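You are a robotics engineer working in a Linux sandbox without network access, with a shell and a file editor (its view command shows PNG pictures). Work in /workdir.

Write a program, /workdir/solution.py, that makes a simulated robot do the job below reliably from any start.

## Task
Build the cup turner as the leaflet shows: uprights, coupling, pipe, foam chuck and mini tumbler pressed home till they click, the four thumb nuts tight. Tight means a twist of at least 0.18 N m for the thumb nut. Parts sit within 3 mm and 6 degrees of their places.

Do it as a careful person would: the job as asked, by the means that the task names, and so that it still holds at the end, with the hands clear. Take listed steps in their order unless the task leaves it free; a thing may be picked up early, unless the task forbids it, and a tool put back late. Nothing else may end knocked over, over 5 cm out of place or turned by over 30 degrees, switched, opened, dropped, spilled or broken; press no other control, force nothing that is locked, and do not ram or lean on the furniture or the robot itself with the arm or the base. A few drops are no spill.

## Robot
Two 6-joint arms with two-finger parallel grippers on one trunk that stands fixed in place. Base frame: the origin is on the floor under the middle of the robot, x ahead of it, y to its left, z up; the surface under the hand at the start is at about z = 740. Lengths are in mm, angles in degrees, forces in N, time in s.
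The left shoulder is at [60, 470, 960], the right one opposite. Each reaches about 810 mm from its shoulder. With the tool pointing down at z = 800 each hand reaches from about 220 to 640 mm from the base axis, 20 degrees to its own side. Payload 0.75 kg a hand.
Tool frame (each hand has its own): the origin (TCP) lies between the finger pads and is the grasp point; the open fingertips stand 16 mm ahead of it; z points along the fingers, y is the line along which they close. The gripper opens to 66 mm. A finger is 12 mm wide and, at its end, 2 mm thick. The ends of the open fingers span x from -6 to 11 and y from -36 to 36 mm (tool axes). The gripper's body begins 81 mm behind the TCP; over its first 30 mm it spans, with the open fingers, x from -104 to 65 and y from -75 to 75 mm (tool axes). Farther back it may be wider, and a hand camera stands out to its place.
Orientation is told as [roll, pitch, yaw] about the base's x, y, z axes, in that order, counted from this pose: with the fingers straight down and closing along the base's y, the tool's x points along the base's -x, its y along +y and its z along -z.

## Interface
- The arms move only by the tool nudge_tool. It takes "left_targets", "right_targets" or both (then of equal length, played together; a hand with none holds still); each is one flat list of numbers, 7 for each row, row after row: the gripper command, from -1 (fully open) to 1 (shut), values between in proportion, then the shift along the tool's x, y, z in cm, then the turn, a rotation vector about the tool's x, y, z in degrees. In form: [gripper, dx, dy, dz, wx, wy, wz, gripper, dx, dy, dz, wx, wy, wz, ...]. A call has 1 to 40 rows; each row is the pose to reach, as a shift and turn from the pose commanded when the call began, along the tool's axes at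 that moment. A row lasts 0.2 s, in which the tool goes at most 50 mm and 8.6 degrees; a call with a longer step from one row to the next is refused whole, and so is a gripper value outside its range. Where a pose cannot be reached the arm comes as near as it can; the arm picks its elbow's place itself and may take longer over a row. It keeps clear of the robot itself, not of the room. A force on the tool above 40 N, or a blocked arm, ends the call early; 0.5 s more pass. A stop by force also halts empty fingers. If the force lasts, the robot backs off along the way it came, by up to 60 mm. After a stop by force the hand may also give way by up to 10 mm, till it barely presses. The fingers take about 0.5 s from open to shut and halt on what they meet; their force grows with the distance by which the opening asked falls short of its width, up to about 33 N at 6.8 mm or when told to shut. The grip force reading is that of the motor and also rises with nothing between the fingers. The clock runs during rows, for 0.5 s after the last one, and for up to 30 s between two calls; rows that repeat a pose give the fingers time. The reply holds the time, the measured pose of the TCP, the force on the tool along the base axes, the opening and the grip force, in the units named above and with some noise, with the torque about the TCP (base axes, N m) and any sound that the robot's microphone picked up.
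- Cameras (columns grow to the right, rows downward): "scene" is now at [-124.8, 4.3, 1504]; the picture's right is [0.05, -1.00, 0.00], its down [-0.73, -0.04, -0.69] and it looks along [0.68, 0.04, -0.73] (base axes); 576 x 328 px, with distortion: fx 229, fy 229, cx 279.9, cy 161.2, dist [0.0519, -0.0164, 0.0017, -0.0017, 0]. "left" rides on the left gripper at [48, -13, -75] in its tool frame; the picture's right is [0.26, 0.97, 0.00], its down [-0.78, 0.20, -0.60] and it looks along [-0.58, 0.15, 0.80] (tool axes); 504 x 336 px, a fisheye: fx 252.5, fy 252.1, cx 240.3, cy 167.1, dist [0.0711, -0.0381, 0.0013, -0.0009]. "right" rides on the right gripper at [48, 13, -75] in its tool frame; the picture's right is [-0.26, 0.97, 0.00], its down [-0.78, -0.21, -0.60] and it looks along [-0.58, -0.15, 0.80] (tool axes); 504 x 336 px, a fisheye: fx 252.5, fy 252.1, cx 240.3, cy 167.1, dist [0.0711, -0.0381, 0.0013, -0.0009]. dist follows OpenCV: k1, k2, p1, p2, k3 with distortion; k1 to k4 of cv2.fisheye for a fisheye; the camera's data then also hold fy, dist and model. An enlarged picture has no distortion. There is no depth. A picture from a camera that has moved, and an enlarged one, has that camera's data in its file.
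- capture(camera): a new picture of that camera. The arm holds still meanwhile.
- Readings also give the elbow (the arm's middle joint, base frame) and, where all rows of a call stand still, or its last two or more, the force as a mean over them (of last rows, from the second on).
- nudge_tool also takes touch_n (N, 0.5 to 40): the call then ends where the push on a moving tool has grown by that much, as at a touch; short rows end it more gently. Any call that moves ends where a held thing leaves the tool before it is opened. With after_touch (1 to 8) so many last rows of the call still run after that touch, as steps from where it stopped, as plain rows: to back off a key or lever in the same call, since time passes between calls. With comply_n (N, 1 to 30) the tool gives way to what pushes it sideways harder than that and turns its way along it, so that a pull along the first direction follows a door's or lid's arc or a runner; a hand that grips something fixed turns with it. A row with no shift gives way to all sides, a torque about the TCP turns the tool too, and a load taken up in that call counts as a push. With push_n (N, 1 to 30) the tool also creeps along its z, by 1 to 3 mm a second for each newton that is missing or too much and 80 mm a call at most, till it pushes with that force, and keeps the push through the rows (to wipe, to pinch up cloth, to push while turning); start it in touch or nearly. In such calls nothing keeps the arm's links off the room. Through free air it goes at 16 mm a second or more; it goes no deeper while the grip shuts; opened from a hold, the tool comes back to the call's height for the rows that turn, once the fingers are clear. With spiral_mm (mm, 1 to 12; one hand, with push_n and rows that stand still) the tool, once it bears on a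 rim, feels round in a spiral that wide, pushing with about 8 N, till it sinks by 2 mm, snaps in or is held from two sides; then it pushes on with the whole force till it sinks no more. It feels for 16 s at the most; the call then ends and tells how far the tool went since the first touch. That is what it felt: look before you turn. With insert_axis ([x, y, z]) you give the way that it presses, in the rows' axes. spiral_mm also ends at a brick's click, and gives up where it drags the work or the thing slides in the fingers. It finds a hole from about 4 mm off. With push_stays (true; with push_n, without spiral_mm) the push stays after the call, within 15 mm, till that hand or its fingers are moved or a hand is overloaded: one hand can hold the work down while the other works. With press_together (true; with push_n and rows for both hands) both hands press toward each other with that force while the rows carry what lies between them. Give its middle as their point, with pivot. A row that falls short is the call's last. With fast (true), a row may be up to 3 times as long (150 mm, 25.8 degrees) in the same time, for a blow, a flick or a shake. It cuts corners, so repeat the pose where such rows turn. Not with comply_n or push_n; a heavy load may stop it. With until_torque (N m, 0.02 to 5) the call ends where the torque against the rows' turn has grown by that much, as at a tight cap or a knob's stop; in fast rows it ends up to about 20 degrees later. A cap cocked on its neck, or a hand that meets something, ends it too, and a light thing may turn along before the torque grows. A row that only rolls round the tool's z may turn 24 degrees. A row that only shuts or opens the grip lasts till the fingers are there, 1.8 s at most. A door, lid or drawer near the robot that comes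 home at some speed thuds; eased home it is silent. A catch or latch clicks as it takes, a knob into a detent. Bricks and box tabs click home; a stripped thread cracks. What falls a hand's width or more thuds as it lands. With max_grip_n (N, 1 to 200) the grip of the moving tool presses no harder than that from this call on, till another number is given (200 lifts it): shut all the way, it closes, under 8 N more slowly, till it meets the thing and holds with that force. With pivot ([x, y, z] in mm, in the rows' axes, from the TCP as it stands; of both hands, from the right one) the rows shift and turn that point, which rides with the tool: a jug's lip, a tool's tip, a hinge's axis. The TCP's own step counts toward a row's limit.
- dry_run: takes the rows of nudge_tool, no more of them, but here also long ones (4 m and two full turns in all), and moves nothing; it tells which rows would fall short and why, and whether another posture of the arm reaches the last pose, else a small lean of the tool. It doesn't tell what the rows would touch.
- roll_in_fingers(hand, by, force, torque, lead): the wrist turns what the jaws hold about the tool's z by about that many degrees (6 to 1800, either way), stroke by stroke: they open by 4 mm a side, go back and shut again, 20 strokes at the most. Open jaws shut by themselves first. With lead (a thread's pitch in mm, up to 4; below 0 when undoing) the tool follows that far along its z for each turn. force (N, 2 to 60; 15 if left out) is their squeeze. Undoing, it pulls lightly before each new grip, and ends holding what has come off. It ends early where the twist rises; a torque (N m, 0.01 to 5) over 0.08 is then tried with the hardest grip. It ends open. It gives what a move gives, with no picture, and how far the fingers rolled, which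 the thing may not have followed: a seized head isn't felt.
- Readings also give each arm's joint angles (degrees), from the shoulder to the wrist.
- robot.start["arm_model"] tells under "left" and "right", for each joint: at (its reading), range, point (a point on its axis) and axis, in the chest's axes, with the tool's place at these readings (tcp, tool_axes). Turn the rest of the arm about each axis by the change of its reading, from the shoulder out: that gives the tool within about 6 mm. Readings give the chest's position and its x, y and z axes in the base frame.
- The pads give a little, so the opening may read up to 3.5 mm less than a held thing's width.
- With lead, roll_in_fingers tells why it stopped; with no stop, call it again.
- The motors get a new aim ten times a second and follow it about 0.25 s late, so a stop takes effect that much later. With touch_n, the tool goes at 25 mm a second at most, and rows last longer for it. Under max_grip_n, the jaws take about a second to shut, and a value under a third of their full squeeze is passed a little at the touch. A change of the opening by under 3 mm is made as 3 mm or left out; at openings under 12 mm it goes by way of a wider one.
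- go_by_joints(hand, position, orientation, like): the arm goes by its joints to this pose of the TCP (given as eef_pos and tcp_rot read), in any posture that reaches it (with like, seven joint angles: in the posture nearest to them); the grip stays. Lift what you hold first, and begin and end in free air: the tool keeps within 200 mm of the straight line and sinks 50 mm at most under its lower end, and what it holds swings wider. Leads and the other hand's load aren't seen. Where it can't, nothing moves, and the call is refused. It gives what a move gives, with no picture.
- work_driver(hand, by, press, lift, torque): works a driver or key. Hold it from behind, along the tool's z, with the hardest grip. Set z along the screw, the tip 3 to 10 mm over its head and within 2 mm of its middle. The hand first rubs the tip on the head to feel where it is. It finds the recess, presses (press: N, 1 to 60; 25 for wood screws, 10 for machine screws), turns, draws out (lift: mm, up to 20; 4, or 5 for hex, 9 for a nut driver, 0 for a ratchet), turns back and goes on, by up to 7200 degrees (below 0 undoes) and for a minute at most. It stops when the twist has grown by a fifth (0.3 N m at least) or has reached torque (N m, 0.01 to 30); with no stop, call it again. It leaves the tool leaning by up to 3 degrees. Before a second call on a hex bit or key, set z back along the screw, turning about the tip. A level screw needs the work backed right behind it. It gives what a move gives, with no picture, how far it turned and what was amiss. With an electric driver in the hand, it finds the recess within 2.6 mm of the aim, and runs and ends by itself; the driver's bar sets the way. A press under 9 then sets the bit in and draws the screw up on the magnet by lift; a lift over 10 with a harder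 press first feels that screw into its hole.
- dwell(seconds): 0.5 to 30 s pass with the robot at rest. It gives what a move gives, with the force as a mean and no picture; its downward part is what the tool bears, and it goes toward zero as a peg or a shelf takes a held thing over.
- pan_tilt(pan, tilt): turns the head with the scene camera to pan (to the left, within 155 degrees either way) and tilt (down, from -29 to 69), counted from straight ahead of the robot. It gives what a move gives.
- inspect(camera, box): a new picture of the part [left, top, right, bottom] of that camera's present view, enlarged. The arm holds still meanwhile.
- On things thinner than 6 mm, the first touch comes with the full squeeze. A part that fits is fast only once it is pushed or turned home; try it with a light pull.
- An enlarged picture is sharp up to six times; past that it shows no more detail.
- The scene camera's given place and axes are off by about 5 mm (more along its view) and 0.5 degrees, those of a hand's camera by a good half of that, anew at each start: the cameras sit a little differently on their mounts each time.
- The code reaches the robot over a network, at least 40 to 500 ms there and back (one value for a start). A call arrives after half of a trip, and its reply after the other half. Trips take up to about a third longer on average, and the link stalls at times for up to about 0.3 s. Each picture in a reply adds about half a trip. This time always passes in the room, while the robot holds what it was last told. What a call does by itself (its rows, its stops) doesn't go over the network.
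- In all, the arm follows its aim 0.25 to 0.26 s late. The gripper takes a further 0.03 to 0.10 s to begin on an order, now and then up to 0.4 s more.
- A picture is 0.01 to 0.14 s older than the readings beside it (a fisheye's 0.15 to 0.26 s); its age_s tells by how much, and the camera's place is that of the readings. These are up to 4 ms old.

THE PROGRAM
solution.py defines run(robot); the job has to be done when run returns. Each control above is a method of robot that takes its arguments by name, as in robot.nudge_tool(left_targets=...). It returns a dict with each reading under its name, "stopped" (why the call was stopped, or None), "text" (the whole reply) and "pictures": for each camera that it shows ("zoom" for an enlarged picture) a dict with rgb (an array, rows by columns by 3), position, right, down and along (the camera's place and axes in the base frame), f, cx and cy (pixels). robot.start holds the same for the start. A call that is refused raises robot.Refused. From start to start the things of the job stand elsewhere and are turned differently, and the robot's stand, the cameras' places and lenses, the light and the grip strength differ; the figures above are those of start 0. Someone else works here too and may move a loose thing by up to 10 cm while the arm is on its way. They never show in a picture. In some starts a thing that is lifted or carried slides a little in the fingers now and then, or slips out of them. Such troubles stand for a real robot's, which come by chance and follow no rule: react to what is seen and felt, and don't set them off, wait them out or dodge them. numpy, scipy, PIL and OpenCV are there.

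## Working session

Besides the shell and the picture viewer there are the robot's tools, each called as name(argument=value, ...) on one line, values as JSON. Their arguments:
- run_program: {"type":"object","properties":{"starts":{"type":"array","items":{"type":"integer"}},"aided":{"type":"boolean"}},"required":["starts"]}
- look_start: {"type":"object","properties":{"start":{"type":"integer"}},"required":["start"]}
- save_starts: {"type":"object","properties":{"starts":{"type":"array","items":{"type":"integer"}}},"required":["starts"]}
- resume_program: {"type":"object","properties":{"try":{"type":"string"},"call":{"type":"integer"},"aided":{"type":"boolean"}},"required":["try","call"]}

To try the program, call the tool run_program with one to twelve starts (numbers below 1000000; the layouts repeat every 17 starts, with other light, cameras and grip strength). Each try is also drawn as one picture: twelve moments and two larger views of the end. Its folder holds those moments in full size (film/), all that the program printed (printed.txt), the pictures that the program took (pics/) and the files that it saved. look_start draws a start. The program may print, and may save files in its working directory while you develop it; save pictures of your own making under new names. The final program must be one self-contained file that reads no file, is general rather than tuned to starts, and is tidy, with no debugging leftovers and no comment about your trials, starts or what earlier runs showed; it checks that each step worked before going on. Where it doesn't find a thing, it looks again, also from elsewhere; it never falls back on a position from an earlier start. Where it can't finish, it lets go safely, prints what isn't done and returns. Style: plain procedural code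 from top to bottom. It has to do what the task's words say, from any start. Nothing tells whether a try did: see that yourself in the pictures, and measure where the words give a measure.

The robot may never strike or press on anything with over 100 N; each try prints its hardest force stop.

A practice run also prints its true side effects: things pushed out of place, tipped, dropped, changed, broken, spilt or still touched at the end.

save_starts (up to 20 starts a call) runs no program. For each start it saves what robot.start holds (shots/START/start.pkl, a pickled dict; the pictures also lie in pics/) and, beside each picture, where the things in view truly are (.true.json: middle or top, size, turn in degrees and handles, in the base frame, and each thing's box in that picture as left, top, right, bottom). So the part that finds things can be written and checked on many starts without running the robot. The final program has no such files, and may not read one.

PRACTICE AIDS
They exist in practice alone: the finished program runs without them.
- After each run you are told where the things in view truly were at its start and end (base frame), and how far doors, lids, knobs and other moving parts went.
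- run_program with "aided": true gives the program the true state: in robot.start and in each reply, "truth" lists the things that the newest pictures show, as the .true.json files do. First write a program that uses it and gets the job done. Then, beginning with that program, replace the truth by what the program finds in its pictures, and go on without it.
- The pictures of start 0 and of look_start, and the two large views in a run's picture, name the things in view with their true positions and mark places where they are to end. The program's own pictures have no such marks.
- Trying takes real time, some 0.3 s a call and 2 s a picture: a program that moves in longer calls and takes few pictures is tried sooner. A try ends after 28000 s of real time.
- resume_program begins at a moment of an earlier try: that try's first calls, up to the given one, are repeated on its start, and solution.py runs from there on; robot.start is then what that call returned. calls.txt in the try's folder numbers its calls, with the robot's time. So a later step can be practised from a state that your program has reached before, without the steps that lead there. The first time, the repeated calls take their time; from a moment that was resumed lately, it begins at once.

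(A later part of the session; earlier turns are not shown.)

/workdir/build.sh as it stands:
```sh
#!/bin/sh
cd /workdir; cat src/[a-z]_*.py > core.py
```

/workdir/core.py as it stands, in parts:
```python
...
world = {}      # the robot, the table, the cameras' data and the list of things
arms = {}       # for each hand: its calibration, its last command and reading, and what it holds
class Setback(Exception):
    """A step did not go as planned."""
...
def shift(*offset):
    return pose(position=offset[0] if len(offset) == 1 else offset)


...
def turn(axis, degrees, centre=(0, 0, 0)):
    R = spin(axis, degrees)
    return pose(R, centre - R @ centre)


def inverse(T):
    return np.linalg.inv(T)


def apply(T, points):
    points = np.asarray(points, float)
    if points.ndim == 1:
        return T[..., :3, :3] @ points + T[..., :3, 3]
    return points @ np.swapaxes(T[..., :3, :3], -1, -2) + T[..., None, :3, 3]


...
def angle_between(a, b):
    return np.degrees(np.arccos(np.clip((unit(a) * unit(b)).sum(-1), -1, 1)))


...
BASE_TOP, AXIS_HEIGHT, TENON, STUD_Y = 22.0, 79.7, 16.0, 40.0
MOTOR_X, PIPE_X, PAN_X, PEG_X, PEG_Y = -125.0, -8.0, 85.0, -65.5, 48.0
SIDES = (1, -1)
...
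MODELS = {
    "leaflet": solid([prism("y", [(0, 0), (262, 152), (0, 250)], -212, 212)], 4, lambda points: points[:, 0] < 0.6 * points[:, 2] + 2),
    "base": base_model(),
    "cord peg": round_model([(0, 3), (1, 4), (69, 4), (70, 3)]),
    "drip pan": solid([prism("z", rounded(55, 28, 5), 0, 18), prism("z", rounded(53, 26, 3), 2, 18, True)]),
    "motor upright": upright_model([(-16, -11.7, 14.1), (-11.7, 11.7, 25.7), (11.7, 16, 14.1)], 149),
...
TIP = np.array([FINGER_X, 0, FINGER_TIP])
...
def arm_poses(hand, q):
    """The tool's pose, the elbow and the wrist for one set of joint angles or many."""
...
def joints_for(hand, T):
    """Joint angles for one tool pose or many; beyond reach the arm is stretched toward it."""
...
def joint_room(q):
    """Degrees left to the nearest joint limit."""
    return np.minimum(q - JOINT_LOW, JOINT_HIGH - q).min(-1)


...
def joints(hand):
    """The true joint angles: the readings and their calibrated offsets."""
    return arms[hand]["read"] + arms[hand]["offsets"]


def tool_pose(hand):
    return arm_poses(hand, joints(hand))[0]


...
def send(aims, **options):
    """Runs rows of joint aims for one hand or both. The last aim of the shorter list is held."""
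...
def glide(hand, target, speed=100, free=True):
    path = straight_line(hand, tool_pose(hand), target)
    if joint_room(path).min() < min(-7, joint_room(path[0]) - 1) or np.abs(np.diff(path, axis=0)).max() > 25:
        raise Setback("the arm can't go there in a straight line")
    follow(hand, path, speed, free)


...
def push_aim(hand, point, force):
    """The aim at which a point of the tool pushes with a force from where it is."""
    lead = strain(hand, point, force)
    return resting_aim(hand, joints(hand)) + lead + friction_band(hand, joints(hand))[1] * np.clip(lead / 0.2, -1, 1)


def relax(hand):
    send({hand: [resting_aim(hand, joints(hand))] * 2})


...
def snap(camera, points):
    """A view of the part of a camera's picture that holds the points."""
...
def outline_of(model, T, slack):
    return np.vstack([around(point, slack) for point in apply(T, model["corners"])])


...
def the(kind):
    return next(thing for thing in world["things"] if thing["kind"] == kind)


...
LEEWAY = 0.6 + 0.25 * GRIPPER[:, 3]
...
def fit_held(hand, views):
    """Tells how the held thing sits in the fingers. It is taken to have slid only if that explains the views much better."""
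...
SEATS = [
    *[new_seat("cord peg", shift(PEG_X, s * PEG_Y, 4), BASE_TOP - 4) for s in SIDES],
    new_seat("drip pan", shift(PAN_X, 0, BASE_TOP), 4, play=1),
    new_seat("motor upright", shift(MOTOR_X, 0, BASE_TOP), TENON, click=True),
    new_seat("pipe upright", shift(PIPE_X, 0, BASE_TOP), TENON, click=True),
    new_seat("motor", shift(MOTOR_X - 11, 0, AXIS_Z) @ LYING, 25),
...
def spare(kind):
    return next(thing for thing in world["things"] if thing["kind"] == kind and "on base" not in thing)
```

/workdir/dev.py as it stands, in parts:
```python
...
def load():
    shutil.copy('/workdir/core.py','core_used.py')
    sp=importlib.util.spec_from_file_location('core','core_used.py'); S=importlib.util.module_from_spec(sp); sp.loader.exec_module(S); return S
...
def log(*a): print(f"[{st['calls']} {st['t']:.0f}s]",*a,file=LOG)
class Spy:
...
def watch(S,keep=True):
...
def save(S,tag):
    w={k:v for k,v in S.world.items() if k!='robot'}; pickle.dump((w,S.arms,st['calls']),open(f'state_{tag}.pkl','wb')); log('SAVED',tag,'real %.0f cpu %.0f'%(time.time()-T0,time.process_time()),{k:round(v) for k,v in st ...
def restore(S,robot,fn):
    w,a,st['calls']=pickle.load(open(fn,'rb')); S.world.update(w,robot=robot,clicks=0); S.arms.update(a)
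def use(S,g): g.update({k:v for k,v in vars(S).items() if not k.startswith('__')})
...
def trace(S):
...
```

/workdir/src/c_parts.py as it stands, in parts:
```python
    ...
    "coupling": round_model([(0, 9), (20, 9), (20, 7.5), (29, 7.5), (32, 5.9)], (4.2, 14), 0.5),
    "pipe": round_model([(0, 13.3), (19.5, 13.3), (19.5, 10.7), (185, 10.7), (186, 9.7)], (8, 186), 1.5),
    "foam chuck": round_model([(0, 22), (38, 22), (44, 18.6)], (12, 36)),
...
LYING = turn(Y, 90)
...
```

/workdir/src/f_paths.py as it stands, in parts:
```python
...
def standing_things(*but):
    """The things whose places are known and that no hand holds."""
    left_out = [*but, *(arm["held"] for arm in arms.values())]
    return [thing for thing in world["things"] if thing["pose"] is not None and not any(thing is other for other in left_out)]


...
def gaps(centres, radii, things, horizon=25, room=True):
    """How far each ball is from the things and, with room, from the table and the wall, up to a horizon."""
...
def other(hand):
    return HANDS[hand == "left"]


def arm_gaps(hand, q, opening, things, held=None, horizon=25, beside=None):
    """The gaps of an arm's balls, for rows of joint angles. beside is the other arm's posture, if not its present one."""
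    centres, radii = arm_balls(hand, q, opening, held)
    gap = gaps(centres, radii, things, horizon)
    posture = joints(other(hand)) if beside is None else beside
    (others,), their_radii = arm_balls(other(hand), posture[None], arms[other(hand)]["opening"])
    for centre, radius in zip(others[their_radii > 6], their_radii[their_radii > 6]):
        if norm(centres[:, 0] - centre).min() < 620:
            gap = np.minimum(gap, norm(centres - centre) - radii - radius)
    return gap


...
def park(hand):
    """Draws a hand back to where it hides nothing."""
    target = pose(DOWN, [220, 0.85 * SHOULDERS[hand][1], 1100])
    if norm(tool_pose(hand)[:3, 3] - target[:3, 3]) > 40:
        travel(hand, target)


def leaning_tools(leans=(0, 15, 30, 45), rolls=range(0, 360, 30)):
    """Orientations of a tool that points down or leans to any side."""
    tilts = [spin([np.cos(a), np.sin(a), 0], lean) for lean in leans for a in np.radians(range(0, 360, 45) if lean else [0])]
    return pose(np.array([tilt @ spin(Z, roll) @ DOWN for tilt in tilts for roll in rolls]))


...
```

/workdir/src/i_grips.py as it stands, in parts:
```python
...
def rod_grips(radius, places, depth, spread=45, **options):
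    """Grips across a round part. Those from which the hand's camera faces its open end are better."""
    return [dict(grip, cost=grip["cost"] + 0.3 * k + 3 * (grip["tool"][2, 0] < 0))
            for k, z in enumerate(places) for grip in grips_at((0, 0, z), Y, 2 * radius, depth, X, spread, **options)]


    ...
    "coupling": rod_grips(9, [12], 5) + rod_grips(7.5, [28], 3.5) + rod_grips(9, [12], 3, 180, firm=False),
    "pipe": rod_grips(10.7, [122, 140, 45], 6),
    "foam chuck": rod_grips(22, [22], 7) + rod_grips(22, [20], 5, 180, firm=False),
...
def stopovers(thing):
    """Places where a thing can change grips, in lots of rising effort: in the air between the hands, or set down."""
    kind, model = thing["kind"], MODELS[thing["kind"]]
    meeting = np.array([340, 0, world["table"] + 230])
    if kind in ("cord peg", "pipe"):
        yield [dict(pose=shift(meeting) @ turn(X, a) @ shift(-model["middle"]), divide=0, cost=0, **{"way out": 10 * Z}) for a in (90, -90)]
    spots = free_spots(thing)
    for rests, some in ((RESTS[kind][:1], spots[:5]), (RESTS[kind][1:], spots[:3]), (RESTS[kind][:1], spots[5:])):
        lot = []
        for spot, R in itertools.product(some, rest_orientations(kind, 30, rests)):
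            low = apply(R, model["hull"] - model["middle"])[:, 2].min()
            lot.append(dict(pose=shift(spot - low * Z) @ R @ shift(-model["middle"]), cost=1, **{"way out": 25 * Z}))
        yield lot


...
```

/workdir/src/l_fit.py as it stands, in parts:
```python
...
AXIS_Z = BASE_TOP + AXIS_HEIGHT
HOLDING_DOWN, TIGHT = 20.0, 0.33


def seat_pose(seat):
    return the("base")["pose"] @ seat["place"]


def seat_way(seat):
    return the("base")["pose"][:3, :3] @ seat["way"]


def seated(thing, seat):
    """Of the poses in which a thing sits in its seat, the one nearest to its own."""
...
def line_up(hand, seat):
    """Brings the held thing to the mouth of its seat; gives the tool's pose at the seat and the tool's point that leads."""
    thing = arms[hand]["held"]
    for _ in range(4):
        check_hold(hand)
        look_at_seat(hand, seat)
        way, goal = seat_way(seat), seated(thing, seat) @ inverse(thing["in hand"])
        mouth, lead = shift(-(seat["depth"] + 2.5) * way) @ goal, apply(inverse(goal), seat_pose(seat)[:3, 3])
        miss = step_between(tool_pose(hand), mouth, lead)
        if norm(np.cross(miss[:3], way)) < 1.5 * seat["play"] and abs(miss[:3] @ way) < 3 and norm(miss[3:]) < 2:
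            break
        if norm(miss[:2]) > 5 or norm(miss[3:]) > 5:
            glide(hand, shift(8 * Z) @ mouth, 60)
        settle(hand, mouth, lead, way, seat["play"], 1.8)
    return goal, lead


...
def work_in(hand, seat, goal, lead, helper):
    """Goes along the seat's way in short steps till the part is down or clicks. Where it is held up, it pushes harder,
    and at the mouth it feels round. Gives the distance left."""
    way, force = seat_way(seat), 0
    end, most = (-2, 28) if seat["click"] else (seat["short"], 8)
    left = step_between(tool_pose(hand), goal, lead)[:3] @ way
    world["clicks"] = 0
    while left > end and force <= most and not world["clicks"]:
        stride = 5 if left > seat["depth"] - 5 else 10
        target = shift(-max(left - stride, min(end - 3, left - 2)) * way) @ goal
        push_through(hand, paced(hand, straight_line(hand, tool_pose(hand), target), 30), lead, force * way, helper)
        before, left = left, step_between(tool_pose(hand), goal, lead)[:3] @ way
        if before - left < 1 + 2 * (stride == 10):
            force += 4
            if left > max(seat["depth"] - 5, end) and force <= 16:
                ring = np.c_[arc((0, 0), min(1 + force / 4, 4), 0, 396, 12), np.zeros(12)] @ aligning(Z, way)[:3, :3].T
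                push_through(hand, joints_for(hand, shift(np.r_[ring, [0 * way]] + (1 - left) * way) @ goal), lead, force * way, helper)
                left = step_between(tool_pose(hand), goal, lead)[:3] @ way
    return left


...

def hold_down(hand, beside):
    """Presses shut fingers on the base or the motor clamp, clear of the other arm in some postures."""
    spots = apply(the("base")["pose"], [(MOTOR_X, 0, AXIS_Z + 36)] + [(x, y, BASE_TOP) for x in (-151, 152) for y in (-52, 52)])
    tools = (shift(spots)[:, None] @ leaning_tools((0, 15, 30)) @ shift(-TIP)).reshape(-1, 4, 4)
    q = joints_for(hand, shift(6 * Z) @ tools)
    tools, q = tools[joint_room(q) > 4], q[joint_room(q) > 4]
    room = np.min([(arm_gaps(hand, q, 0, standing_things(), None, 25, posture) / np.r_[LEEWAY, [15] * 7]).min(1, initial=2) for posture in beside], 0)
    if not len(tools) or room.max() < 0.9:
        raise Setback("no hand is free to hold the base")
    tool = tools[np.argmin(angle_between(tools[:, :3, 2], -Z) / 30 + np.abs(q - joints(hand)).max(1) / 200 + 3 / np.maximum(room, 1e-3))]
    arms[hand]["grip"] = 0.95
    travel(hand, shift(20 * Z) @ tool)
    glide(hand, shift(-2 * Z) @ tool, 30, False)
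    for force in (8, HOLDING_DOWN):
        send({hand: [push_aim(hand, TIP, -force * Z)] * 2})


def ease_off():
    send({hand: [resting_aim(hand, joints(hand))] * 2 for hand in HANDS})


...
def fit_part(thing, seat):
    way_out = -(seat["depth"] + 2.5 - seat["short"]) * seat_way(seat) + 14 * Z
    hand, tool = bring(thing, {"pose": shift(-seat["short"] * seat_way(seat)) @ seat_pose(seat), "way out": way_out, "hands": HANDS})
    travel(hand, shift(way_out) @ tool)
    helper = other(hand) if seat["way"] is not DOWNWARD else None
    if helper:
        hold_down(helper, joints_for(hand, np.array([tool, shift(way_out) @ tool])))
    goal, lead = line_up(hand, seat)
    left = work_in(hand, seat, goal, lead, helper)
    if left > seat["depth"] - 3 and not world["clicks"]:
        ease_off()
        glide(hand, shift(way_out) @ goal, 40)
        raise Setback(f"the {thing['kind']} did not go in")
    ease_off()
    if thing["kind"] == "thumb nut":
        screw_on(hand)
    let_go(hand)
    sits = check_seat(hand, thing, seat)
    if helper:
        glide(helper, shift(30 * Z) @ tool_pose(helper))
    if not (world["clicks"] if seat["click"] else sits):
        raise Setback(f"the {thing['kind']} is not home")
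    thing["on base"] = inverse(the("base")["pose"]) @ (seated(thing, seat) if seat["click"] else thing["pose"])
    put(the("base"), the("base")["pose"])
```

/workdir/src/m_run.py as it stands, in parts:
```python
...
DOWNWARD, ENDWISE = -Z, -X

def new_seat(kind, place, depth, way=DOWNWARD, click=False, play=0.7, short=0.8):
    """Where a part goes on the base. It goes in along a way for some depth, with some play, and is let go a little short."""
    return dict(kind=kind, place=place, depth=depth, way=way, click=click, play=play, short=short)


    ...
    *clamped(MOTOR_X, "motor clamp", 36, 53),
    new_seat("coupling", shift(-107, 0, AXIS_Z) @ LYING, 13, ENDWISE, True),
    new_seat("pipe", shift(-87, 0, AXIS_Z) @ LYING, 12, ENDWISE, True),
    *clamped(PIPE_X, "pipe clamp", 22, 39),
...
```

View /tmp/m.png

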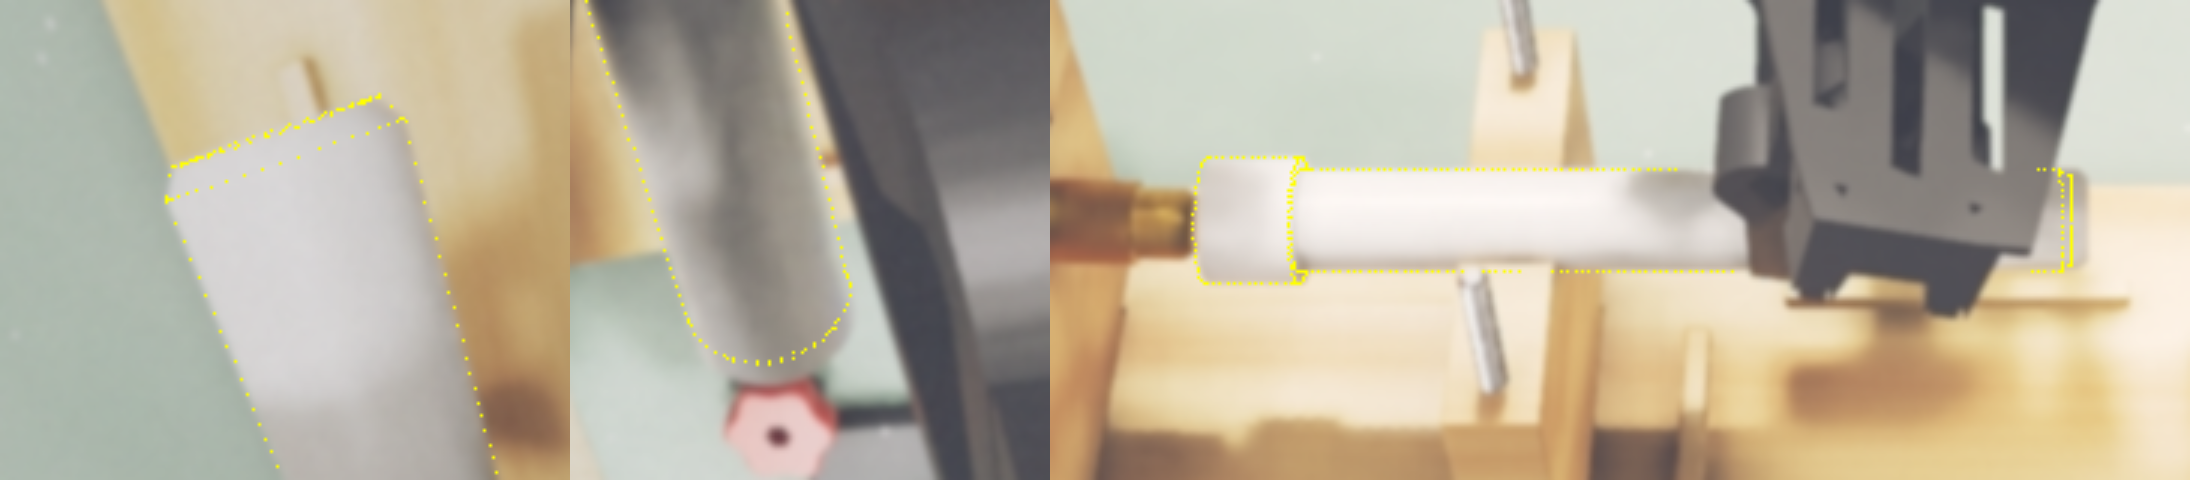

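```bash
cd /workdir; cat > /tmp/e.py <<'EOF'
import sys; sys.path.insert(0,'/tmp'); from ed import *
sub('src/c_parts.py','(185, 10.7), (186, 9.7)], (8, 186)','(183, 10.7), (185, 9.2)], (8, 185)')
sub('src/i_grips.py','''rod_grips(10.7, [122, 140, 45], 6),''','''rod_grips(13.3, [10], 6) + rod_grips(10.7, [122, 140, 100, 45], 6, firm=False),''')
sub('src/i_grips.py','''    meeting = np.array([340, 0, world["table"] + 230])
    if kind in ("cord peg", "pipe"):
        yield [dict(pose=shift(meeting) @ turn(X, a) @ shift(-model["middle"]), divide=0, cost=0, **{"way out": 10 * Z}) for a in (90, -90)]
''','''    if kind in ("cord peg", "pipe"):
        yield [dict(pose=shift(world["front"] + inward, 0, world["table"] + 200) @ turn(X, a) @ shift(0, 0, -share * model["high"][2]),
                    divide=0, cost=3 - inward / 30, **{"way out": 10 * Z}) for inward in (90, 40, -10) for a in (90, -90) for share in (0.5, 0.36)]
''')
sub('src/l_fit.py','''        way, goal = seat_way(seat), seated(thing, seat) @ inverse(thing["in hand"])
''','''        way, askew = seat_way(seat), turn(the("base")["pose"][:3, 1], -seat["lean"], seat_pose(seat)[:3, 3])
        goal = askew @ seated(thing, seat) @ inverse(thing["in hand"])
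''')
sub('src/l_fit.py','''        stride = 5 if left > seat["depth"] - 5 else 10
''','''        stride = 2.5 if stuck else 5 if left > seat["depth"] - 5 else 10
''')
sub('src/l_fit.py','''        if before - left < 1 + 2 * (stride == 10):
''','''        stuck = before - left < 0.3 * stride
        if stuck:
''')
sub('src/l_fit.py','way, force = seat_way(seat), 0','way, force, stuck = seat_way(seat), 0, False')
sub('src/m_run.py','''play=0.7, short=0.8):
    """Where a part goes on the base. It goes in along a way for some depth, with some play, and is let go a little short."""
    return dict(kind=kind, place=place, depth=depth, way=way, click=click, play=play, short=short)''','''play=0.7, short=0.8, lean=0.0):
    """Where a part goes on the base. It goes in along a way for some depth, with some play, and is let go a little short.
    A lean holds its far end up meanwhile."""
    return dict(kind=kind, place=place, depth=depth, way=way, click=click, play=play, short=short, lean=lean)''')
sub('src/m_run.py','''    new_seat("coupling", shift(-107, 0, AXIS_Z) @ LYING, 13, ENDWISE, True),
    new_seat("pipe", shift(-87, 0, AXIS_Z) @ LYING, 12, ENDWISE, True),''','''    new_seat("coupling", shift(-107, 0, AXIS_Z - 0.7) @ LYING, 13, ENDWISE, True),
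    new_seat("pipe", shift(-87, 0, AXIS_Z - 0.7) @ LYING, 13, ENDWISE, True, lean=2),''')
EOF
python3 /tmp/e.py; ./build.sh; python3 tools/fake.py 0 | tr '|' '\n'
```

```text
0 t 1141 calls 349 pics 102 cpu 40 base [304.  52.] 20s 
 cord peg R<30 R>seat30 
 cord peg R<15 R>seat15 
 drip pan R<0 R>seat0 
 motor upright L<0 L>seat0 
 pipe upright L<0 L>seat0 
 motor L<0 L>seat0 
 motor clamp L<0 L>seat0 
 washer L<0 L>seat0 
 washer L<0 L>seat0 
 thumb nut R<9 R>stop45 L<0 L>seat0 
 thumb nut R<45 R>stop45 L<0 L>seat0 
 coupling L<0 L>seat0 
 pipe R<21 R>seat21 
 pipe clamp L<0 L>seat0 
 washer L<0 L>seat0 
 washer L<0 L>seat0 
 thumb nut R<45 R>stop45 L<0 L>seat0 
 thumb nut R<0 R>seat0 
 foam chuck R<0 R>seat0 
 tumbler R<0 R>seat0
```

resume_program(try="025_start0", call=467)

```text
start 0: the program ran to its end; ended at 1194 s after 78 calls; force stops 0; side effects: none; picture: runs/027_start0/film.png
truly, at the start (base frame, mm): turner base middle [481.0, 73.0, 753.0], turned -114.0 degrees; motor clamp middle [390.0, 530.0, 764.0], turned -31.0 degrees; thick washer middle [308.0, 497.0, 760.0], turned 91.0 degrees; thick washer middle [309.0, 443.0, 760.0], turned 91.0 degrees; pipe clamp middle [401.0, 426.0, 760.0], turned -89.0 degrees; thick washer middle [310.0, 389.0, 760.0], turned 91.0 degrees; thick washer middle [311.0, 335.0, 760.0], turned 91.0 degrees; gear motor middle [523.0, 351.0, 777.0], turned -180.0 degrees; drip pan middle [406.0, -212.0, 758.0], turned -95.0 degrees; cord peg middle [396.0, -317.0, 786.0], turned 85.0 degrees; cord peg middle [393.0, -353.0, 786.0], turned 85.0 degrees; motor upright middle [520.0, 500.0, 823.0], turned -89.0 degrees; thumb nut middle [340.0, -174.0, 762.0], turned 85.0 degrees; thumb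 nut middle [306.0, -130.0, 749.0], turned 86.0 degrees; pipe upright middle [521.0, 428.0, 816.0], turned -89.0 degrees; thumb nut middle [330.0, -282.0, 762.0], turned 85.0 degrees
truly, at the end (base frame, mm): turner base middle [328.0, 101.0, 753.0], turned -90.0 degrees; motor clamp middle [328.0, 226.0, 860.0], turned -91.0 degrees; thick washer middle [289.0, 227.0, 880.0], turned 93.0 degrees; pipe clamp middle [401.0, 426.0, 760.0], turned -89.0 degrees; thick washer middle [310.0, 389.0, 760.0], turned 91.0 degrees; thick washer middle [311.0, 335.0, 760.0], turned 91.0 degrees; gear motor middle [328.0, 217.0, 842.0], turned 0.0 degrees; drip pan middle [406.0, -212.0, 758.0], turned -95.0 degrees; cord peg middle [396.0, -317.0, 786.0], turned 85.0 degrees; cord peg middle [393.0, -353.0, 786.0], turned 85.0 degrees; motor upright middle [329.0, 226.0, 821.0], turned -91.0 degrees; thumb nut middle [289.0, 227.0, 889.0], turned 35.0 degrees; thumb nut middle [306.0, -130.0, 749.0], turned 86.0 degrees; pipe upright middle [328.0, 109.0, 813.0], turned -90.0 degrees; thumb nut middle [353.0, -383.0, 754.0], turned 96.0 degrees; brass coupling middle [328.0, 192.0, 841.0], turned 166.0 degrees
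```

```bash
cd /workdir; cat runs/027_start0/log.txt | cut -c1-200
```

```text
[467 0s] ===== 12 pipe
[467 0s] PLAN pipe right w 21.4  here tcp [ 566.1 -308.   780.2] z [0.06, 0.71, -0.7] x [-0.06, -0.7, -0.71] 5.0s
[470 1049s]   #1 pipe right sc 0.56 su 1 [ 0.7  0.8  1.2 -0.4  0.  -0.3] 0.2s
[472 1054s]   settle 2 [ 0.5 -0.2 -1.2 -0.2  0.1  0.2]
[473 1056s]   settle 0 [-0.1 -0.5 -0.7  0.2  0.  -0. ]
[474 1058s]   shut tcp [ 566.6 -307.8  780.9] F [4.3 0.1 0.1] M [0.13, 0.09, 0.06] w 19.8 g 32.5
[475 1060s] PLAN pipe right w 21.4  air tcp [340.2 -35.  947.4] z [-0.18, 0.71, -0.68] x [-0.18, -0.7, -0.69] 5.4s
[477 1069s]   #2 pipe right sc 0.57 su 1 [ 0.1 -1.2  0.2  0.2 -0.  -0. ] 0.3s
[477 1069s]   #3 pipe right sc 0.57 su 0 [ 0.1 -1.2  0.2  0.2 -0.  -0. ] 0.3s
[477 1069s] PLAN pipe left w 26.6 firm air tcp [339.8  84.3 960. ] z [0.01, -0.0, -1.0] x [-0.0, -1.0, 0.0] 0.7s
[479 1075s]   #4 pipe left sc 0.68 su 1 [-0.4 -2.6 -1.2  0.4 -0.1  0.3] 0.2s
[480 1078s]   settle 1 [-0.1  0.5 -2.4  0.1 -0.   0.1]
[481 1080s]   settle 0 [ 0.7 -0.6 -0.1 -0.1 -0.  -0.2]
[482 1081s]   shut tcp [339.4  81.1 959.7] F [ 1.2 -2.1  0.5] M [0.08, 0.01, 0.04] w 24.8 g 32.6
[484 1085s] PLAN pipe left w 26.6 firm seat tcp [326.1 174.2 848.7] z [-0.0, 0.01, -1.0] x [0.01, -1.0, -0.01] 1.3s
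[490 1102s]   hold_down tcp [279.6 -55.9 777. ] F [ 0.6  0.2 17.9] M [0.17, -0.06, -0.01] w 1.7 g 0.0
[491 1102s]   #5 base+ left sc 0.46 su 1 [ 0.7 -1.2 -0.5  0.1  0.1 -0.1] 0.3s
[492 1102s]   #6 base+ scene sc 0.53 su 1 [-0.1  1.2  0.   0.2  0.1  0.1] 0.3s
[492 1102s]   #8 pipe left+scene sc 0.77 su 17 [-0.7 -2.5 -8.2  5.6  0.1  0.1] 0.4s
[502 1122s]   settle 9 [-0.  -0.3  2.2 -1.  -0.7  0.3]
[503 1122s]   #9 base+ left sc 0.45 su 2 [ 0.6 -0.  -0.5  0.3  0.3  0.4] 0.5s
[504 1122s]   #10 base+ scene sc 0.52 su 1 [-0.3  0.5 -0.1  0.4  0.1 -0.2] 0.3s
[504 1122s]   #12 pipe left+scene sc 0.72 su 5 [ 0.4 -0.2 -5.1  3.8  0.1  0.3] 0.3s
[505 1126s]   >> nudge_tool None ['heard: snap']
[513 1139s]   settle 9 [-0.1 -0.4  0.7  1.1 -0.5  0.1]
[514 1139s]   #13 base+ left sc 0.51 su 1 [ 0.4 -0.6 -0.6  0.2  0.3 -0.1] 0.4s
[515 1139s]   #14 base+ scene sc 0.55 su 1 [ 0.   1.1 -0.3  0.2  0.1 -0.1] 0.4s
[515 1139s]   #16 pipe left+scene sc 0.69 su 0 [-0.1 -0.1 -1.   0.9  0.  -0. ] 0.4s
[524 1157s]   settle 9 [ 0.1 -0.6  0.9  1.  -0.8  0.3]
[525 1157s]   #17 base+ left sc 0.50 su 1 [ 0.9 -0.4 -0.7  0.1  0.3  0. ] 0.4s
[526 1157s]   #18 base+ scene sc 0.55 su 1 [-0.3  1.2 -0.4  0.3  0.2 -0.1] 0.4s
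[526 1157s]   #20 pipe left+scene sc 0.68 su 0 [-0.   0.  -1.3  1.   0.1 -0. ] 0.5s
[534 1173s]   settle 8 [-0.2 -0.5  0.8  1.1 -0.6  0.1]
[535 1175s]   push n2 f0 miss [-0.4 -4.1  0.5 -0.6 -0.2 -0.2] tcp [327.5 163.9 848.1] F [ 3.7 -8.9  3.5] help [279.7 -56.  777. ] [-0.1  1.1 19.4]
[536 1178s]   push n13 f4 miss [-0.2  1.4  0.7  0.3  0.4 -0.1] tcp [327.7 166.2 848.2] F [ 3.9 -7.   3.2] help [279.4 -56.3 776.9] [-1.1  4.8 21. ]
[537 1180s]   push n1 f4 miss [-0.4 -1.5  0.5 -0.3 -0.  -0.1] tcp [327.5 167.3 848.1] F [ 1.  -9.8  3.5] help [279.4 -56.3 777. ] [ 0.5  6.6 18.4]
[538 1181s]   push n2 f4 miss [-0.3 -1.3  0.3 -0.2 -0.2 -0.3] tcp [327.5 171.  847.9] F [  2.8 -12.1   2.5] help [279.4 -56.2 777. ] [ 0.6  7.  20.3]
[539 1183s]   >> nudge_tool None ['heard: pop']
[539 1183s]   push n3 f4 miss [ 0.3 -0.6  0.9 -0.2 -0.2 -0.3] tcp [327.9 180.4 848.5] F [ 0.4 -8.1  3. ] help [279.4 -56.3 776.9] [ 0.5  6.7 19. ]
[540 1185s]   push n2 f4 miss [-0.  -1.2  1.3 -0.3 -0.3 -0. ] tcp [327.6 182.7 848.9] F [  2.4 -11.    2.4] help [279.4 -56.3 777. ] [ 2.2  8.5 19.8]
[540 1185s]   work_in left -3.8 tcp [327.6 182.7 848.9] F [  2.4 -11.    2.4] M [0.26, 0.13, 0.02] w 24.8 g 33.2
[544 1190s]   #21 base+ left sc 0.43 su 2 [ 0.8  2.1  0.7 -0.   0.1 -0.3] 0.5s
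[544 1190s]   #22 pipe left sc 0.64 su 1 [-0.3 -1.6 -0.2  0.  -0.  -0.1] 0.2s
[544 1190s]   check_seat True [ 0.2 -0.2  0.   0.1  0.  -0. ]
[545 1194s] Traceback (most recent call last):
  File "solution.py", line 7, in run
    seat=SEATS[k]; log('=====',k,seat['kind']); S.fit_part(spare(seat['kind']),seat); dev.save(S,k)
                                                ~~~~~~~~~~^^^^^^^^^^^^^^^^^^^^^^^^^^
  File "/workdir/runs/027_start0/core_used.py", line 1772, in fit_part
    raise Setback(f"the {thing['kind']} is not home")
core.Setback: the pipe is not home

[545 1194s] SAVED fail real 279 cpu 21 {'real_nudge_tool': 227, 'n_nudge_tool': 66, 'real_inspect': 30, 'n_inspect': 12}
```

```bash
cd /workdir; grep -H heard runs/0{15,16,17,18,19,20,21,22,23,24,25,26,27}*/log.txt runs/0{15,16,17}*/printed.txt | cut -c1-150; python3 - <<'EOF'
import pickle,cv2,numpy as np
R='runs/027_start0/ov/'
def L(k): 
    a=cv2.imread(R+f'{k:03d}.jpg'); return a
top=np.hstack([L(k) for k in (4,7,11,22)])
bot=np.hstack([cv2.resize(L(k),(672,384)) for k in (8,12,20)])
cv2.imwrite('/tmp/m.png',np.vstack([top,bot]))
EOF
```

```text
runs/017_start0/log.txt:[160 330s]   >> nudge_tool None ['heard: snap']
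runs/018_start0/log.txt:[207 420s]   >> nudge_tool None ['heard: snap']
runs/025_start0/log.txt:[462 1024s]   >> nudge_tool None ['heard: snap']
runs/027_start0/log.txt:[505 1126s]   >> nudge_tool None ['heard: snap']
runs/027_start0/log.txt:[539 1183s]   >> nudge_tool None ['heard: pop']
```

View /tmp/m.png

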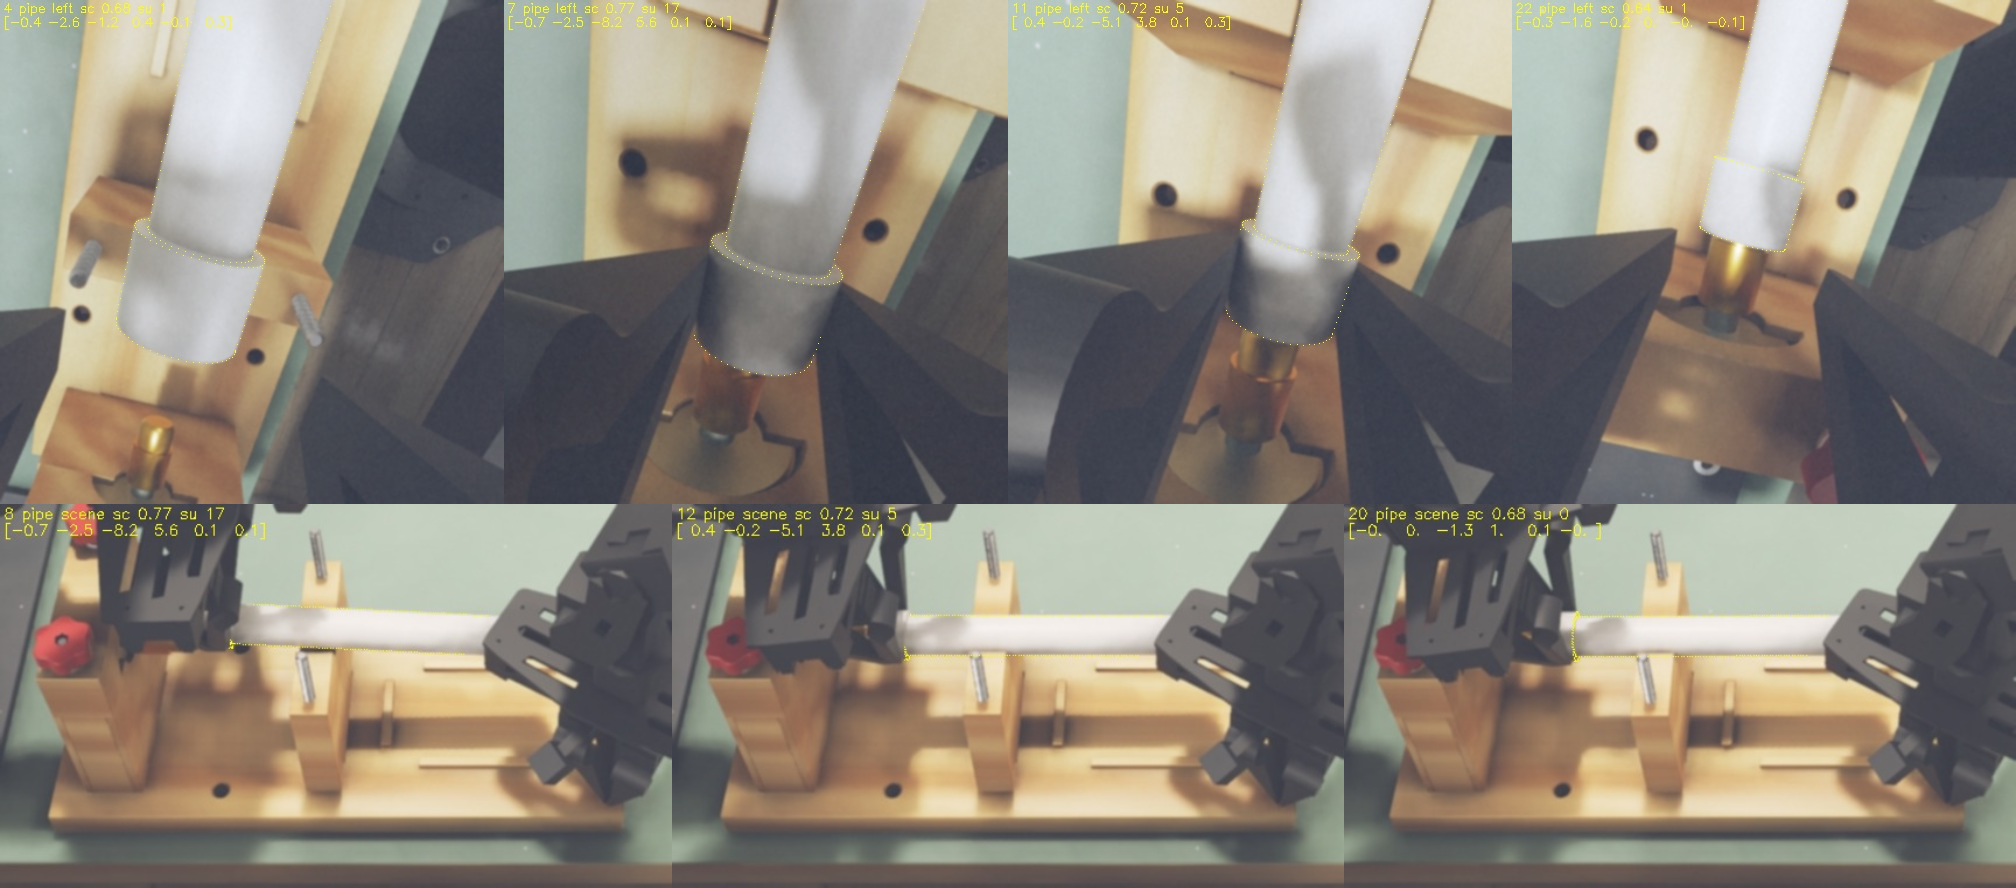

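```bash
cd /workdir; cat > /tmp/e.py <<'EOF'
import sys; sys.path.insert(0,'/tmp'); from ed import *
sub('src/f_paths.py','''    gap = gaps(centres, radii, things, horizon)
    posture = joints(other(hand)) if beside is None else beside
''','''    posture, load = joints(other(hand)) if beside is None else beside, arms[other(hand)]["held"]
    if load:
        things = things + [dict(load, pose=arm_poses(other(hand), posture)[0] @ load["in hand"])]
    gap = gaps(centres, radii, things, horizon)
''')
cut('src/l_fit.py','def hold_down(','def ease_off(','''def hold_down(hand, spots, beside, force=HOLDING_DOWN):
    """Presses shut fingers on one of some spots of the build, the first if it can, clear of the other arm in some postures."""
    tools = shift(apply(the("base")["pose"], spots))[:, None] @ leaning_tools((0, 15, 30, 45)) @ shift(-TIP)
    costs = (np.minimum(np.arange(len(spots)), 1)[:, None] + angle_between(tools[..., :3, 2], -Z) / 30).ravel()
    tools = tools.reshape(-1, 4, 4)
    q = joints_for(hand, shift(6 * Z) @ tools)
    k = np.flatnonzero(joint_room(q) > 4)
    room = np.min([(arm_gaps(hand, q[k], 0, standing_things(), None, 25, posture) / np.r_[LEEWAY, [8] * 7]).min(1, initial=3) for posture in beside], 0)
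    if not len(k) or room.max() < 0.9:
        raise Setback("no hand is free to hold the base")
    tool = tools[k[np.argmin(costs[k] + np.abs(q[k] - joints(hand)).max(1) / 200 + 6 / np.maximum(room, 1e-3))]]
    arms[hand]["grip"] = 0.95
    travel(hand, shift(20 * Z) @ tool)
    glide(hand, shift(-2 * Z) @ tool, 30, False)
    for share in (0.4, 1):
        send({hand: [push_aim(hand, TIP, -share * force * Z)] * 2})


''')
sub('src/l_fit.py','hold_down(helper, joints_for','hold_down(helper, BRACING_SPOTS, joints_for')
sub('src/l_fit.py','''HOLDING_DOWN, TIGHT = 20.0, 0.33
''','''HOLDING_DOWN, TIGHT = 20.0, 0.33
BRACING_SPOTS = [(MOTOR_X, 0, AXIS_Z + 36)] + [(x, s * 52, BASE_TOP) for x in (-151, 90, 120, 152) for s in SIDES]
''')
EOF
python3 /tmp/e.py; ./build.sh
cat > solution.py <<'EOF'
import sys; sys.path.insert(0,'/workdir')
import dev,pickle,traceback; from dev import log,np
def run(robot):
    S=dev.load(); dev.watch(S); dev.trace(S); robot=dev.Spy(robot); dev.restore(S,robot,'/workdir/runs/025_start0/state_11.pkl'); dev.use(S,globals())
    try:
        park('right'); S.hold_down('left',[(PIPE_X,-22,AXIS_Z),(PIPE_X,22,AXIS_Z)],[joints('right')],26); relax('left'); glide('left',shift(40*Z)@tool_pose('left')); dev.save(S,'pressed')
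        tr=S.travel
        def travel(h,T,*a):
            if arms[h]['held']: fit_held(h,[snap(h,outline_of(MODELS['pipe'],arms[h]['held']['pose'],5))])
            tr(h,T,*a)
            if arms[h]['held']: fit_held(h,[snap(h,outline_of(MODELS['pipe'],arms[h]['held']['pose'],5))])
        S.travel=travel
        for k in (12,):
            seat=SEATS[k]; log('=====',k,seat['kind']); S.fit_part(spare(seat['kind']),seat); dev.save(S,k)
    except Exception: log(traceback.format_exc()); dev.save(S,'fail')
EOF
```

```text
(no output)
```

resume_program(try="025_start0", call=467)

```text
start 0: the program ran to its end; ended at 1156 s after 54 calls; force stops 0; side effects: none; picture: runs/028_start0/film.png
truly, at the start (base frame, mm): turner base middle [481.0, 73.0, 753.0], turned -114.0 degrees; motor clamp middle [390.0, 530.0, 764.0], turned -31.0 degrees; thick washer middle [308.0, 497.0, 760.0], turned 91.0 degrees; thick washer middle [309.0, 443.0, 760.0], turned 91.0 degrees; pipe clamp middle [401.0, 426.0, 760.0], turned -89.0 degrees; thick washer middle [310.0, 389.0, 760.0], turned 91.0 degrees; thick washer middle [311.0, 335.0, 760.0], turned 91.0 degrees; gear motor middle [523.0, 351.0, 777.0], turned -180.0 degrees; drip pan middle [406.0, -212.0, 758.0], turned -95.0 degrees; cord peg middle [396.0, -317.0, 786.0], turned 85.0 degrees; cord peg middle [393.0, -353.0, 786.0], turned 85.0 degrees; motor upright middle [520.0, 500.0, 823.0], turned -89.0 degrees; thumb nut middle [340.0, -174.0, 762.0], turned 85.0 degrees; thumb nut middle [306.0, -130.0, 749.0], turned 86.0 degrees; pipe upright middle [521.0, 428.0, 816.0], turned -89.0 degrees; thumb nut middle [330.0, -282.0, 762.0], turned 85.0 degrees
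truly, at the end (base frame, mm): turner base middle [327.0, 100.0, 753.0], turned -90.0 degrees; motor clamp middle [326.0, 224.0, 859.0], turned -90.0 degrees; thick washer middle [287.0, 225.0, 879.0], turned 94.0 degrees; pipe clamp middle [401.0, 426.0, 760.0], turned -89.0 degrees; thick washer middle [310.0, 389.0, 760.0], turned 91.0 degrees; gear motor middle [327.0, 215.0, 840.0], turned 4.0 degrees; drip pan middle [406.0, -212.0, 758.0], turned -95.0 degrees; cord peg middle [396.0, -317.0, 786.0], turned 85.0 degrees; cord peg middle [393.0, -353.0, 786.0], turned 85.0 degrees; motor upright middle [327.0, 225.0, 820.0], turned -90.0 degrees; thumb nut middle [287.0, 225.0, 888.0], turned 36.0 degrees; thumb nut middle [306.0, -130.0, 749.0], turned 86.0 degrees; pipe upright middle [327.0, 108.0, 813.0], turned -90.0 degrees; thumb nut middle [367.0, 225.0, 888.0], turned 122.0 degrees; thumb nut middle [353.0, -383.0, 754.0], turned 96.0 degrees; brass coupling middle [327.0, 191.0, 840.0], turned -179.0 degrees
```

```bash
cd /workdir; cat runs/028_start0/log.txt | cut -c1-200; sed -n 200,212p runs/028_start0/calls.txt
```

```text
[472 1045s]   >> nudge_tool None ['heard: snap']
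[472 1045s]   hold_down tcp [312.  109.1 857.6] F [-1.6  3.5 27.5] M [-0.02, 0.14, 0.03] w 0.0 g 0.2
[474 1049s] SAVED pressed real 27 cpu 1 {'real_nudge_tool': 24, 'n_nudge_tool': 7}
[474 1049s] ===== 12 pipe
[474 1049s] PLAN pipe right w 21.4  here tcp [ 566.1 -308.   780.2] z [0.06, 0.71, -0.7] x [-0.06, -0.7, -0.71] 6.4s
[477 1064s]   #1 pipe right sc 0.74 su 1 [ 0.6 -0.1  1.2 -0.2  0.2 -0.2] 0.2s
[478 1067s]   settle 1 [ 0.6 -0.3 -1.7 -0.2  0.1  0. ]
[480 1071s]   settle 1 [-0.  -0.5  0.2 -0.2  0.1  0.3]
[481 1073s]   shut tcp [ 567.  -308.4  782.2] F [ 0.3 -0.1 -0.3] M [-0.04, 0.03, 0.03] w 19.8 g 32.6
[482 1075s] PLAN pipe right w 21.4  air tcp [340.4 -34.9 948.3] z [-0.18, 0.7, -0.69] x [-0.18, -0.71, -0.68] 5.4s
[483 1075s]   #2 pipe right sc 0.63 su 0 [ 0.  -0.4  0.  -0.  -0.  -0.2] 0.2s
[485 1085s]   #3 pipe right sc 0.58 su 0 [ 0.1  0.  -0.1 -0.1  0.  -0.1] 0.3s
[485 1085s]   #4 pipe right sc 0.58 su 0 [ 0.1  0.  -0.1 -0.1  0.  -0.1] 0.3s
[486 1085s]   #5 pipe right sc 0.59 su 0 [ 0.  0. -0. -0. -0. -0.] 0.3s
[486 1085s]   #6 pipe right sc 0.59 su 0 [ 0.  0. -0. -0. -0. -0.] 0.2s
[486 1085s] PLAN pipe left w 26.6 firm air tcp [339.9  86.7 959.3] z [0.01, -0.0, -1.0] x [-0.0, -1.0, 0.0] 0.7s
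[488 1092s]   #7 pipe left sc 0.67 su 1 [-0.5 -2.5 -0.2  0.3 -0.5  0. ] 0.2s
[490 1097s]   settle 2 [-0.1  0.8 -0.4  0.5  0.1  0.1]
[492 1100s]   settle 1 [ 0.  -0.1  0.2 -0.2  0.6 -0.1]
[493 1102s]   shut tcp [339.   83.7 959.7] F [ 1.8 -2.8  1.4] M [0.14, 0.07, 0.08] w 24.8 g 33.1
[495 1106s] PLAN pipe left w 26.6 firm seat tcp [326.8 174.8 849.7] z [0.0, 0.0, -1.0] x [0.01, -1.0, -0.0] 1.4s
[497 1112s]   #8 pipe left sc 0.70 su 5 [-0.  -2.7 -0.3  0.  -0.   0.1] 0.2s
[499 1115s]   #9 pipe left sc 0.76 su 0 [-0.  -0.1  0.1 -0.1  0.  -0. ] 0.2s
[503 1126s]   hold_down tcp [279.8 -52.7 777. ] F [ 1.7  2.6 18.5] M [-0.08, 0.03, 0.01] w 1.7 g 0.1
[504 1126s]   #10 base+ left sc 0.48 su 1 [ 0.9 -0.8 -0.3  0.1  0.1 -0.1] 0.3s
[505 1126s]   #11 base+ scene sc 0.58 su 0 [-0.3  0.9  0.1  0.1  0.1 -0. ] 0.3s
[505 1126s]   #13 pipe left+scene sc 0.77 su 0 [-0.2  0.1 -0.6  0.4  0.  -0.1] 0.4s
[507 1132s]   settle 2 [ 0.1  0.   0.5 -0.3 -0.2  0.1]
[508 1132s]   #14 base+ left sc 0.50 su 0 [-0.  -0.2 -0.5  0.2  0.2 -0. ] 0.5s
[509 1132s]   #15 base+ scene sc 0.56 su 0 [0.  0.9 0.1 0.1 0.1 0. ] 0.4s
[509 1132s]   #17 pipe left+scene sc 0.76 su 0 [ 0.   0.1 -0.4  0.1  0.   0. ] 0.6s
[510 1137s]   push n2 f0 miss [-0.   0.4 -0.4  0.  -0.1 -0.2] tcp [327.3 168.  850.3] F [ 2.4 -4.   0.6] help [279.8 -52.7 777. ] [ 0.7  0.9 18.6]
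[511 1139s]   push n2 f0 miss [-0.8 -0.2  0.2 -0.  -0.1 -0.1] tcp [326.5 172.9 850.9] F [ 3.6 -5.2 -1.2] help [279.8 -52.7 777. ] [ 1.   0.3 20.3]
[512 1141s]   push n3 f0 miss [-0.9 -5.4  1.4 -0.8 -0.3 -0.4] tcp [326.2 177.6 852.2] F [ 3.9 -9.9  0. ] help [279.8 -52.6 777. ] [ 1.2  1.4 19.7]
[513 1142s]   push n2 f0 miss [-1.2 -5.3  1.3 -0.8 -0.2 -0.5] tcp [325.9 177.7 852.1] F [ 3.2 -9.6  1.3] help [279.8 -52.5 777. ] [ 0.6  1.3 18.7]
[514 1144s]   push n2 f4 miss [-0.7 -2.4  1.6 -0.5  0.1  0. ] tcp [326.6 177.7 852.4] F [-2.8 -4.5 -0.1] help [279.8 -52.6 777. ] [-0.8  4.1 15.5]
[515 1146s]   push n2 f8 miss [-0.9 -2.3  1.  -0.4  0.1  0.1] tcp [326.4 178.  851.8] F [  2.3 -14.    2.3] help [279.8 -52.7 777.1] [-0.9  8.6 16.8]
[516 1147s]   >> nudge_tool None ['heard: snap']
[516 1147s]   push n1 f12 miss [-0.6 -1.4  0.7 -0.3  0.  -0.2] tcp [326.6 179.1 851.5] F [  1.8 -17.2   2.9] help [279.9 -52.6 777. ] [ 2.1 13.2 19.6]
[516 1147s]   work_in left -1.2 tcp [326.6 179.1 851.5] F [  1.8 -17.2   2.9] M [-0.17, -0.05, 0.04] w 24.8 g 32.8
[520 1152s]   #18 base+ left sc 0.50 su 0 [ 0.1 -0.1  0.  -0.   0.1  0.2] 0.5s
[520 1152s]   #19 pipe left sc 0.70 su 0 [ 0.3 -0.1 -0.3  0.6 -0.1 -0. ] 0.2s
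[520 1152s]   check_seat True [-0.8  0.1  0.  -0.1  0.6 -0. ]
[521 1156s] SAVED 12 real 208 cpu 23 {'real_nudge_tool': 150, 'n_nudge_tool': 42, 'real_inspect': 34, 'n_inspect': 12}
200 406.4 s inspect
201 410.2 s nudge_tool
202 412.1 s nudge_tool
203 414.2 s nudge_tool
204 416.0 s nudge_tool
205 417.4 s nudge_tool
206 418.8 s nudge_tool
207 420.2 s nudge_tool
208 421.6 s nudge_tool
209 423.2 s nudge_tool
210 425.5 s nudge_tool
211 426.0 s inspect
212 431.2 s nudge_tool
```

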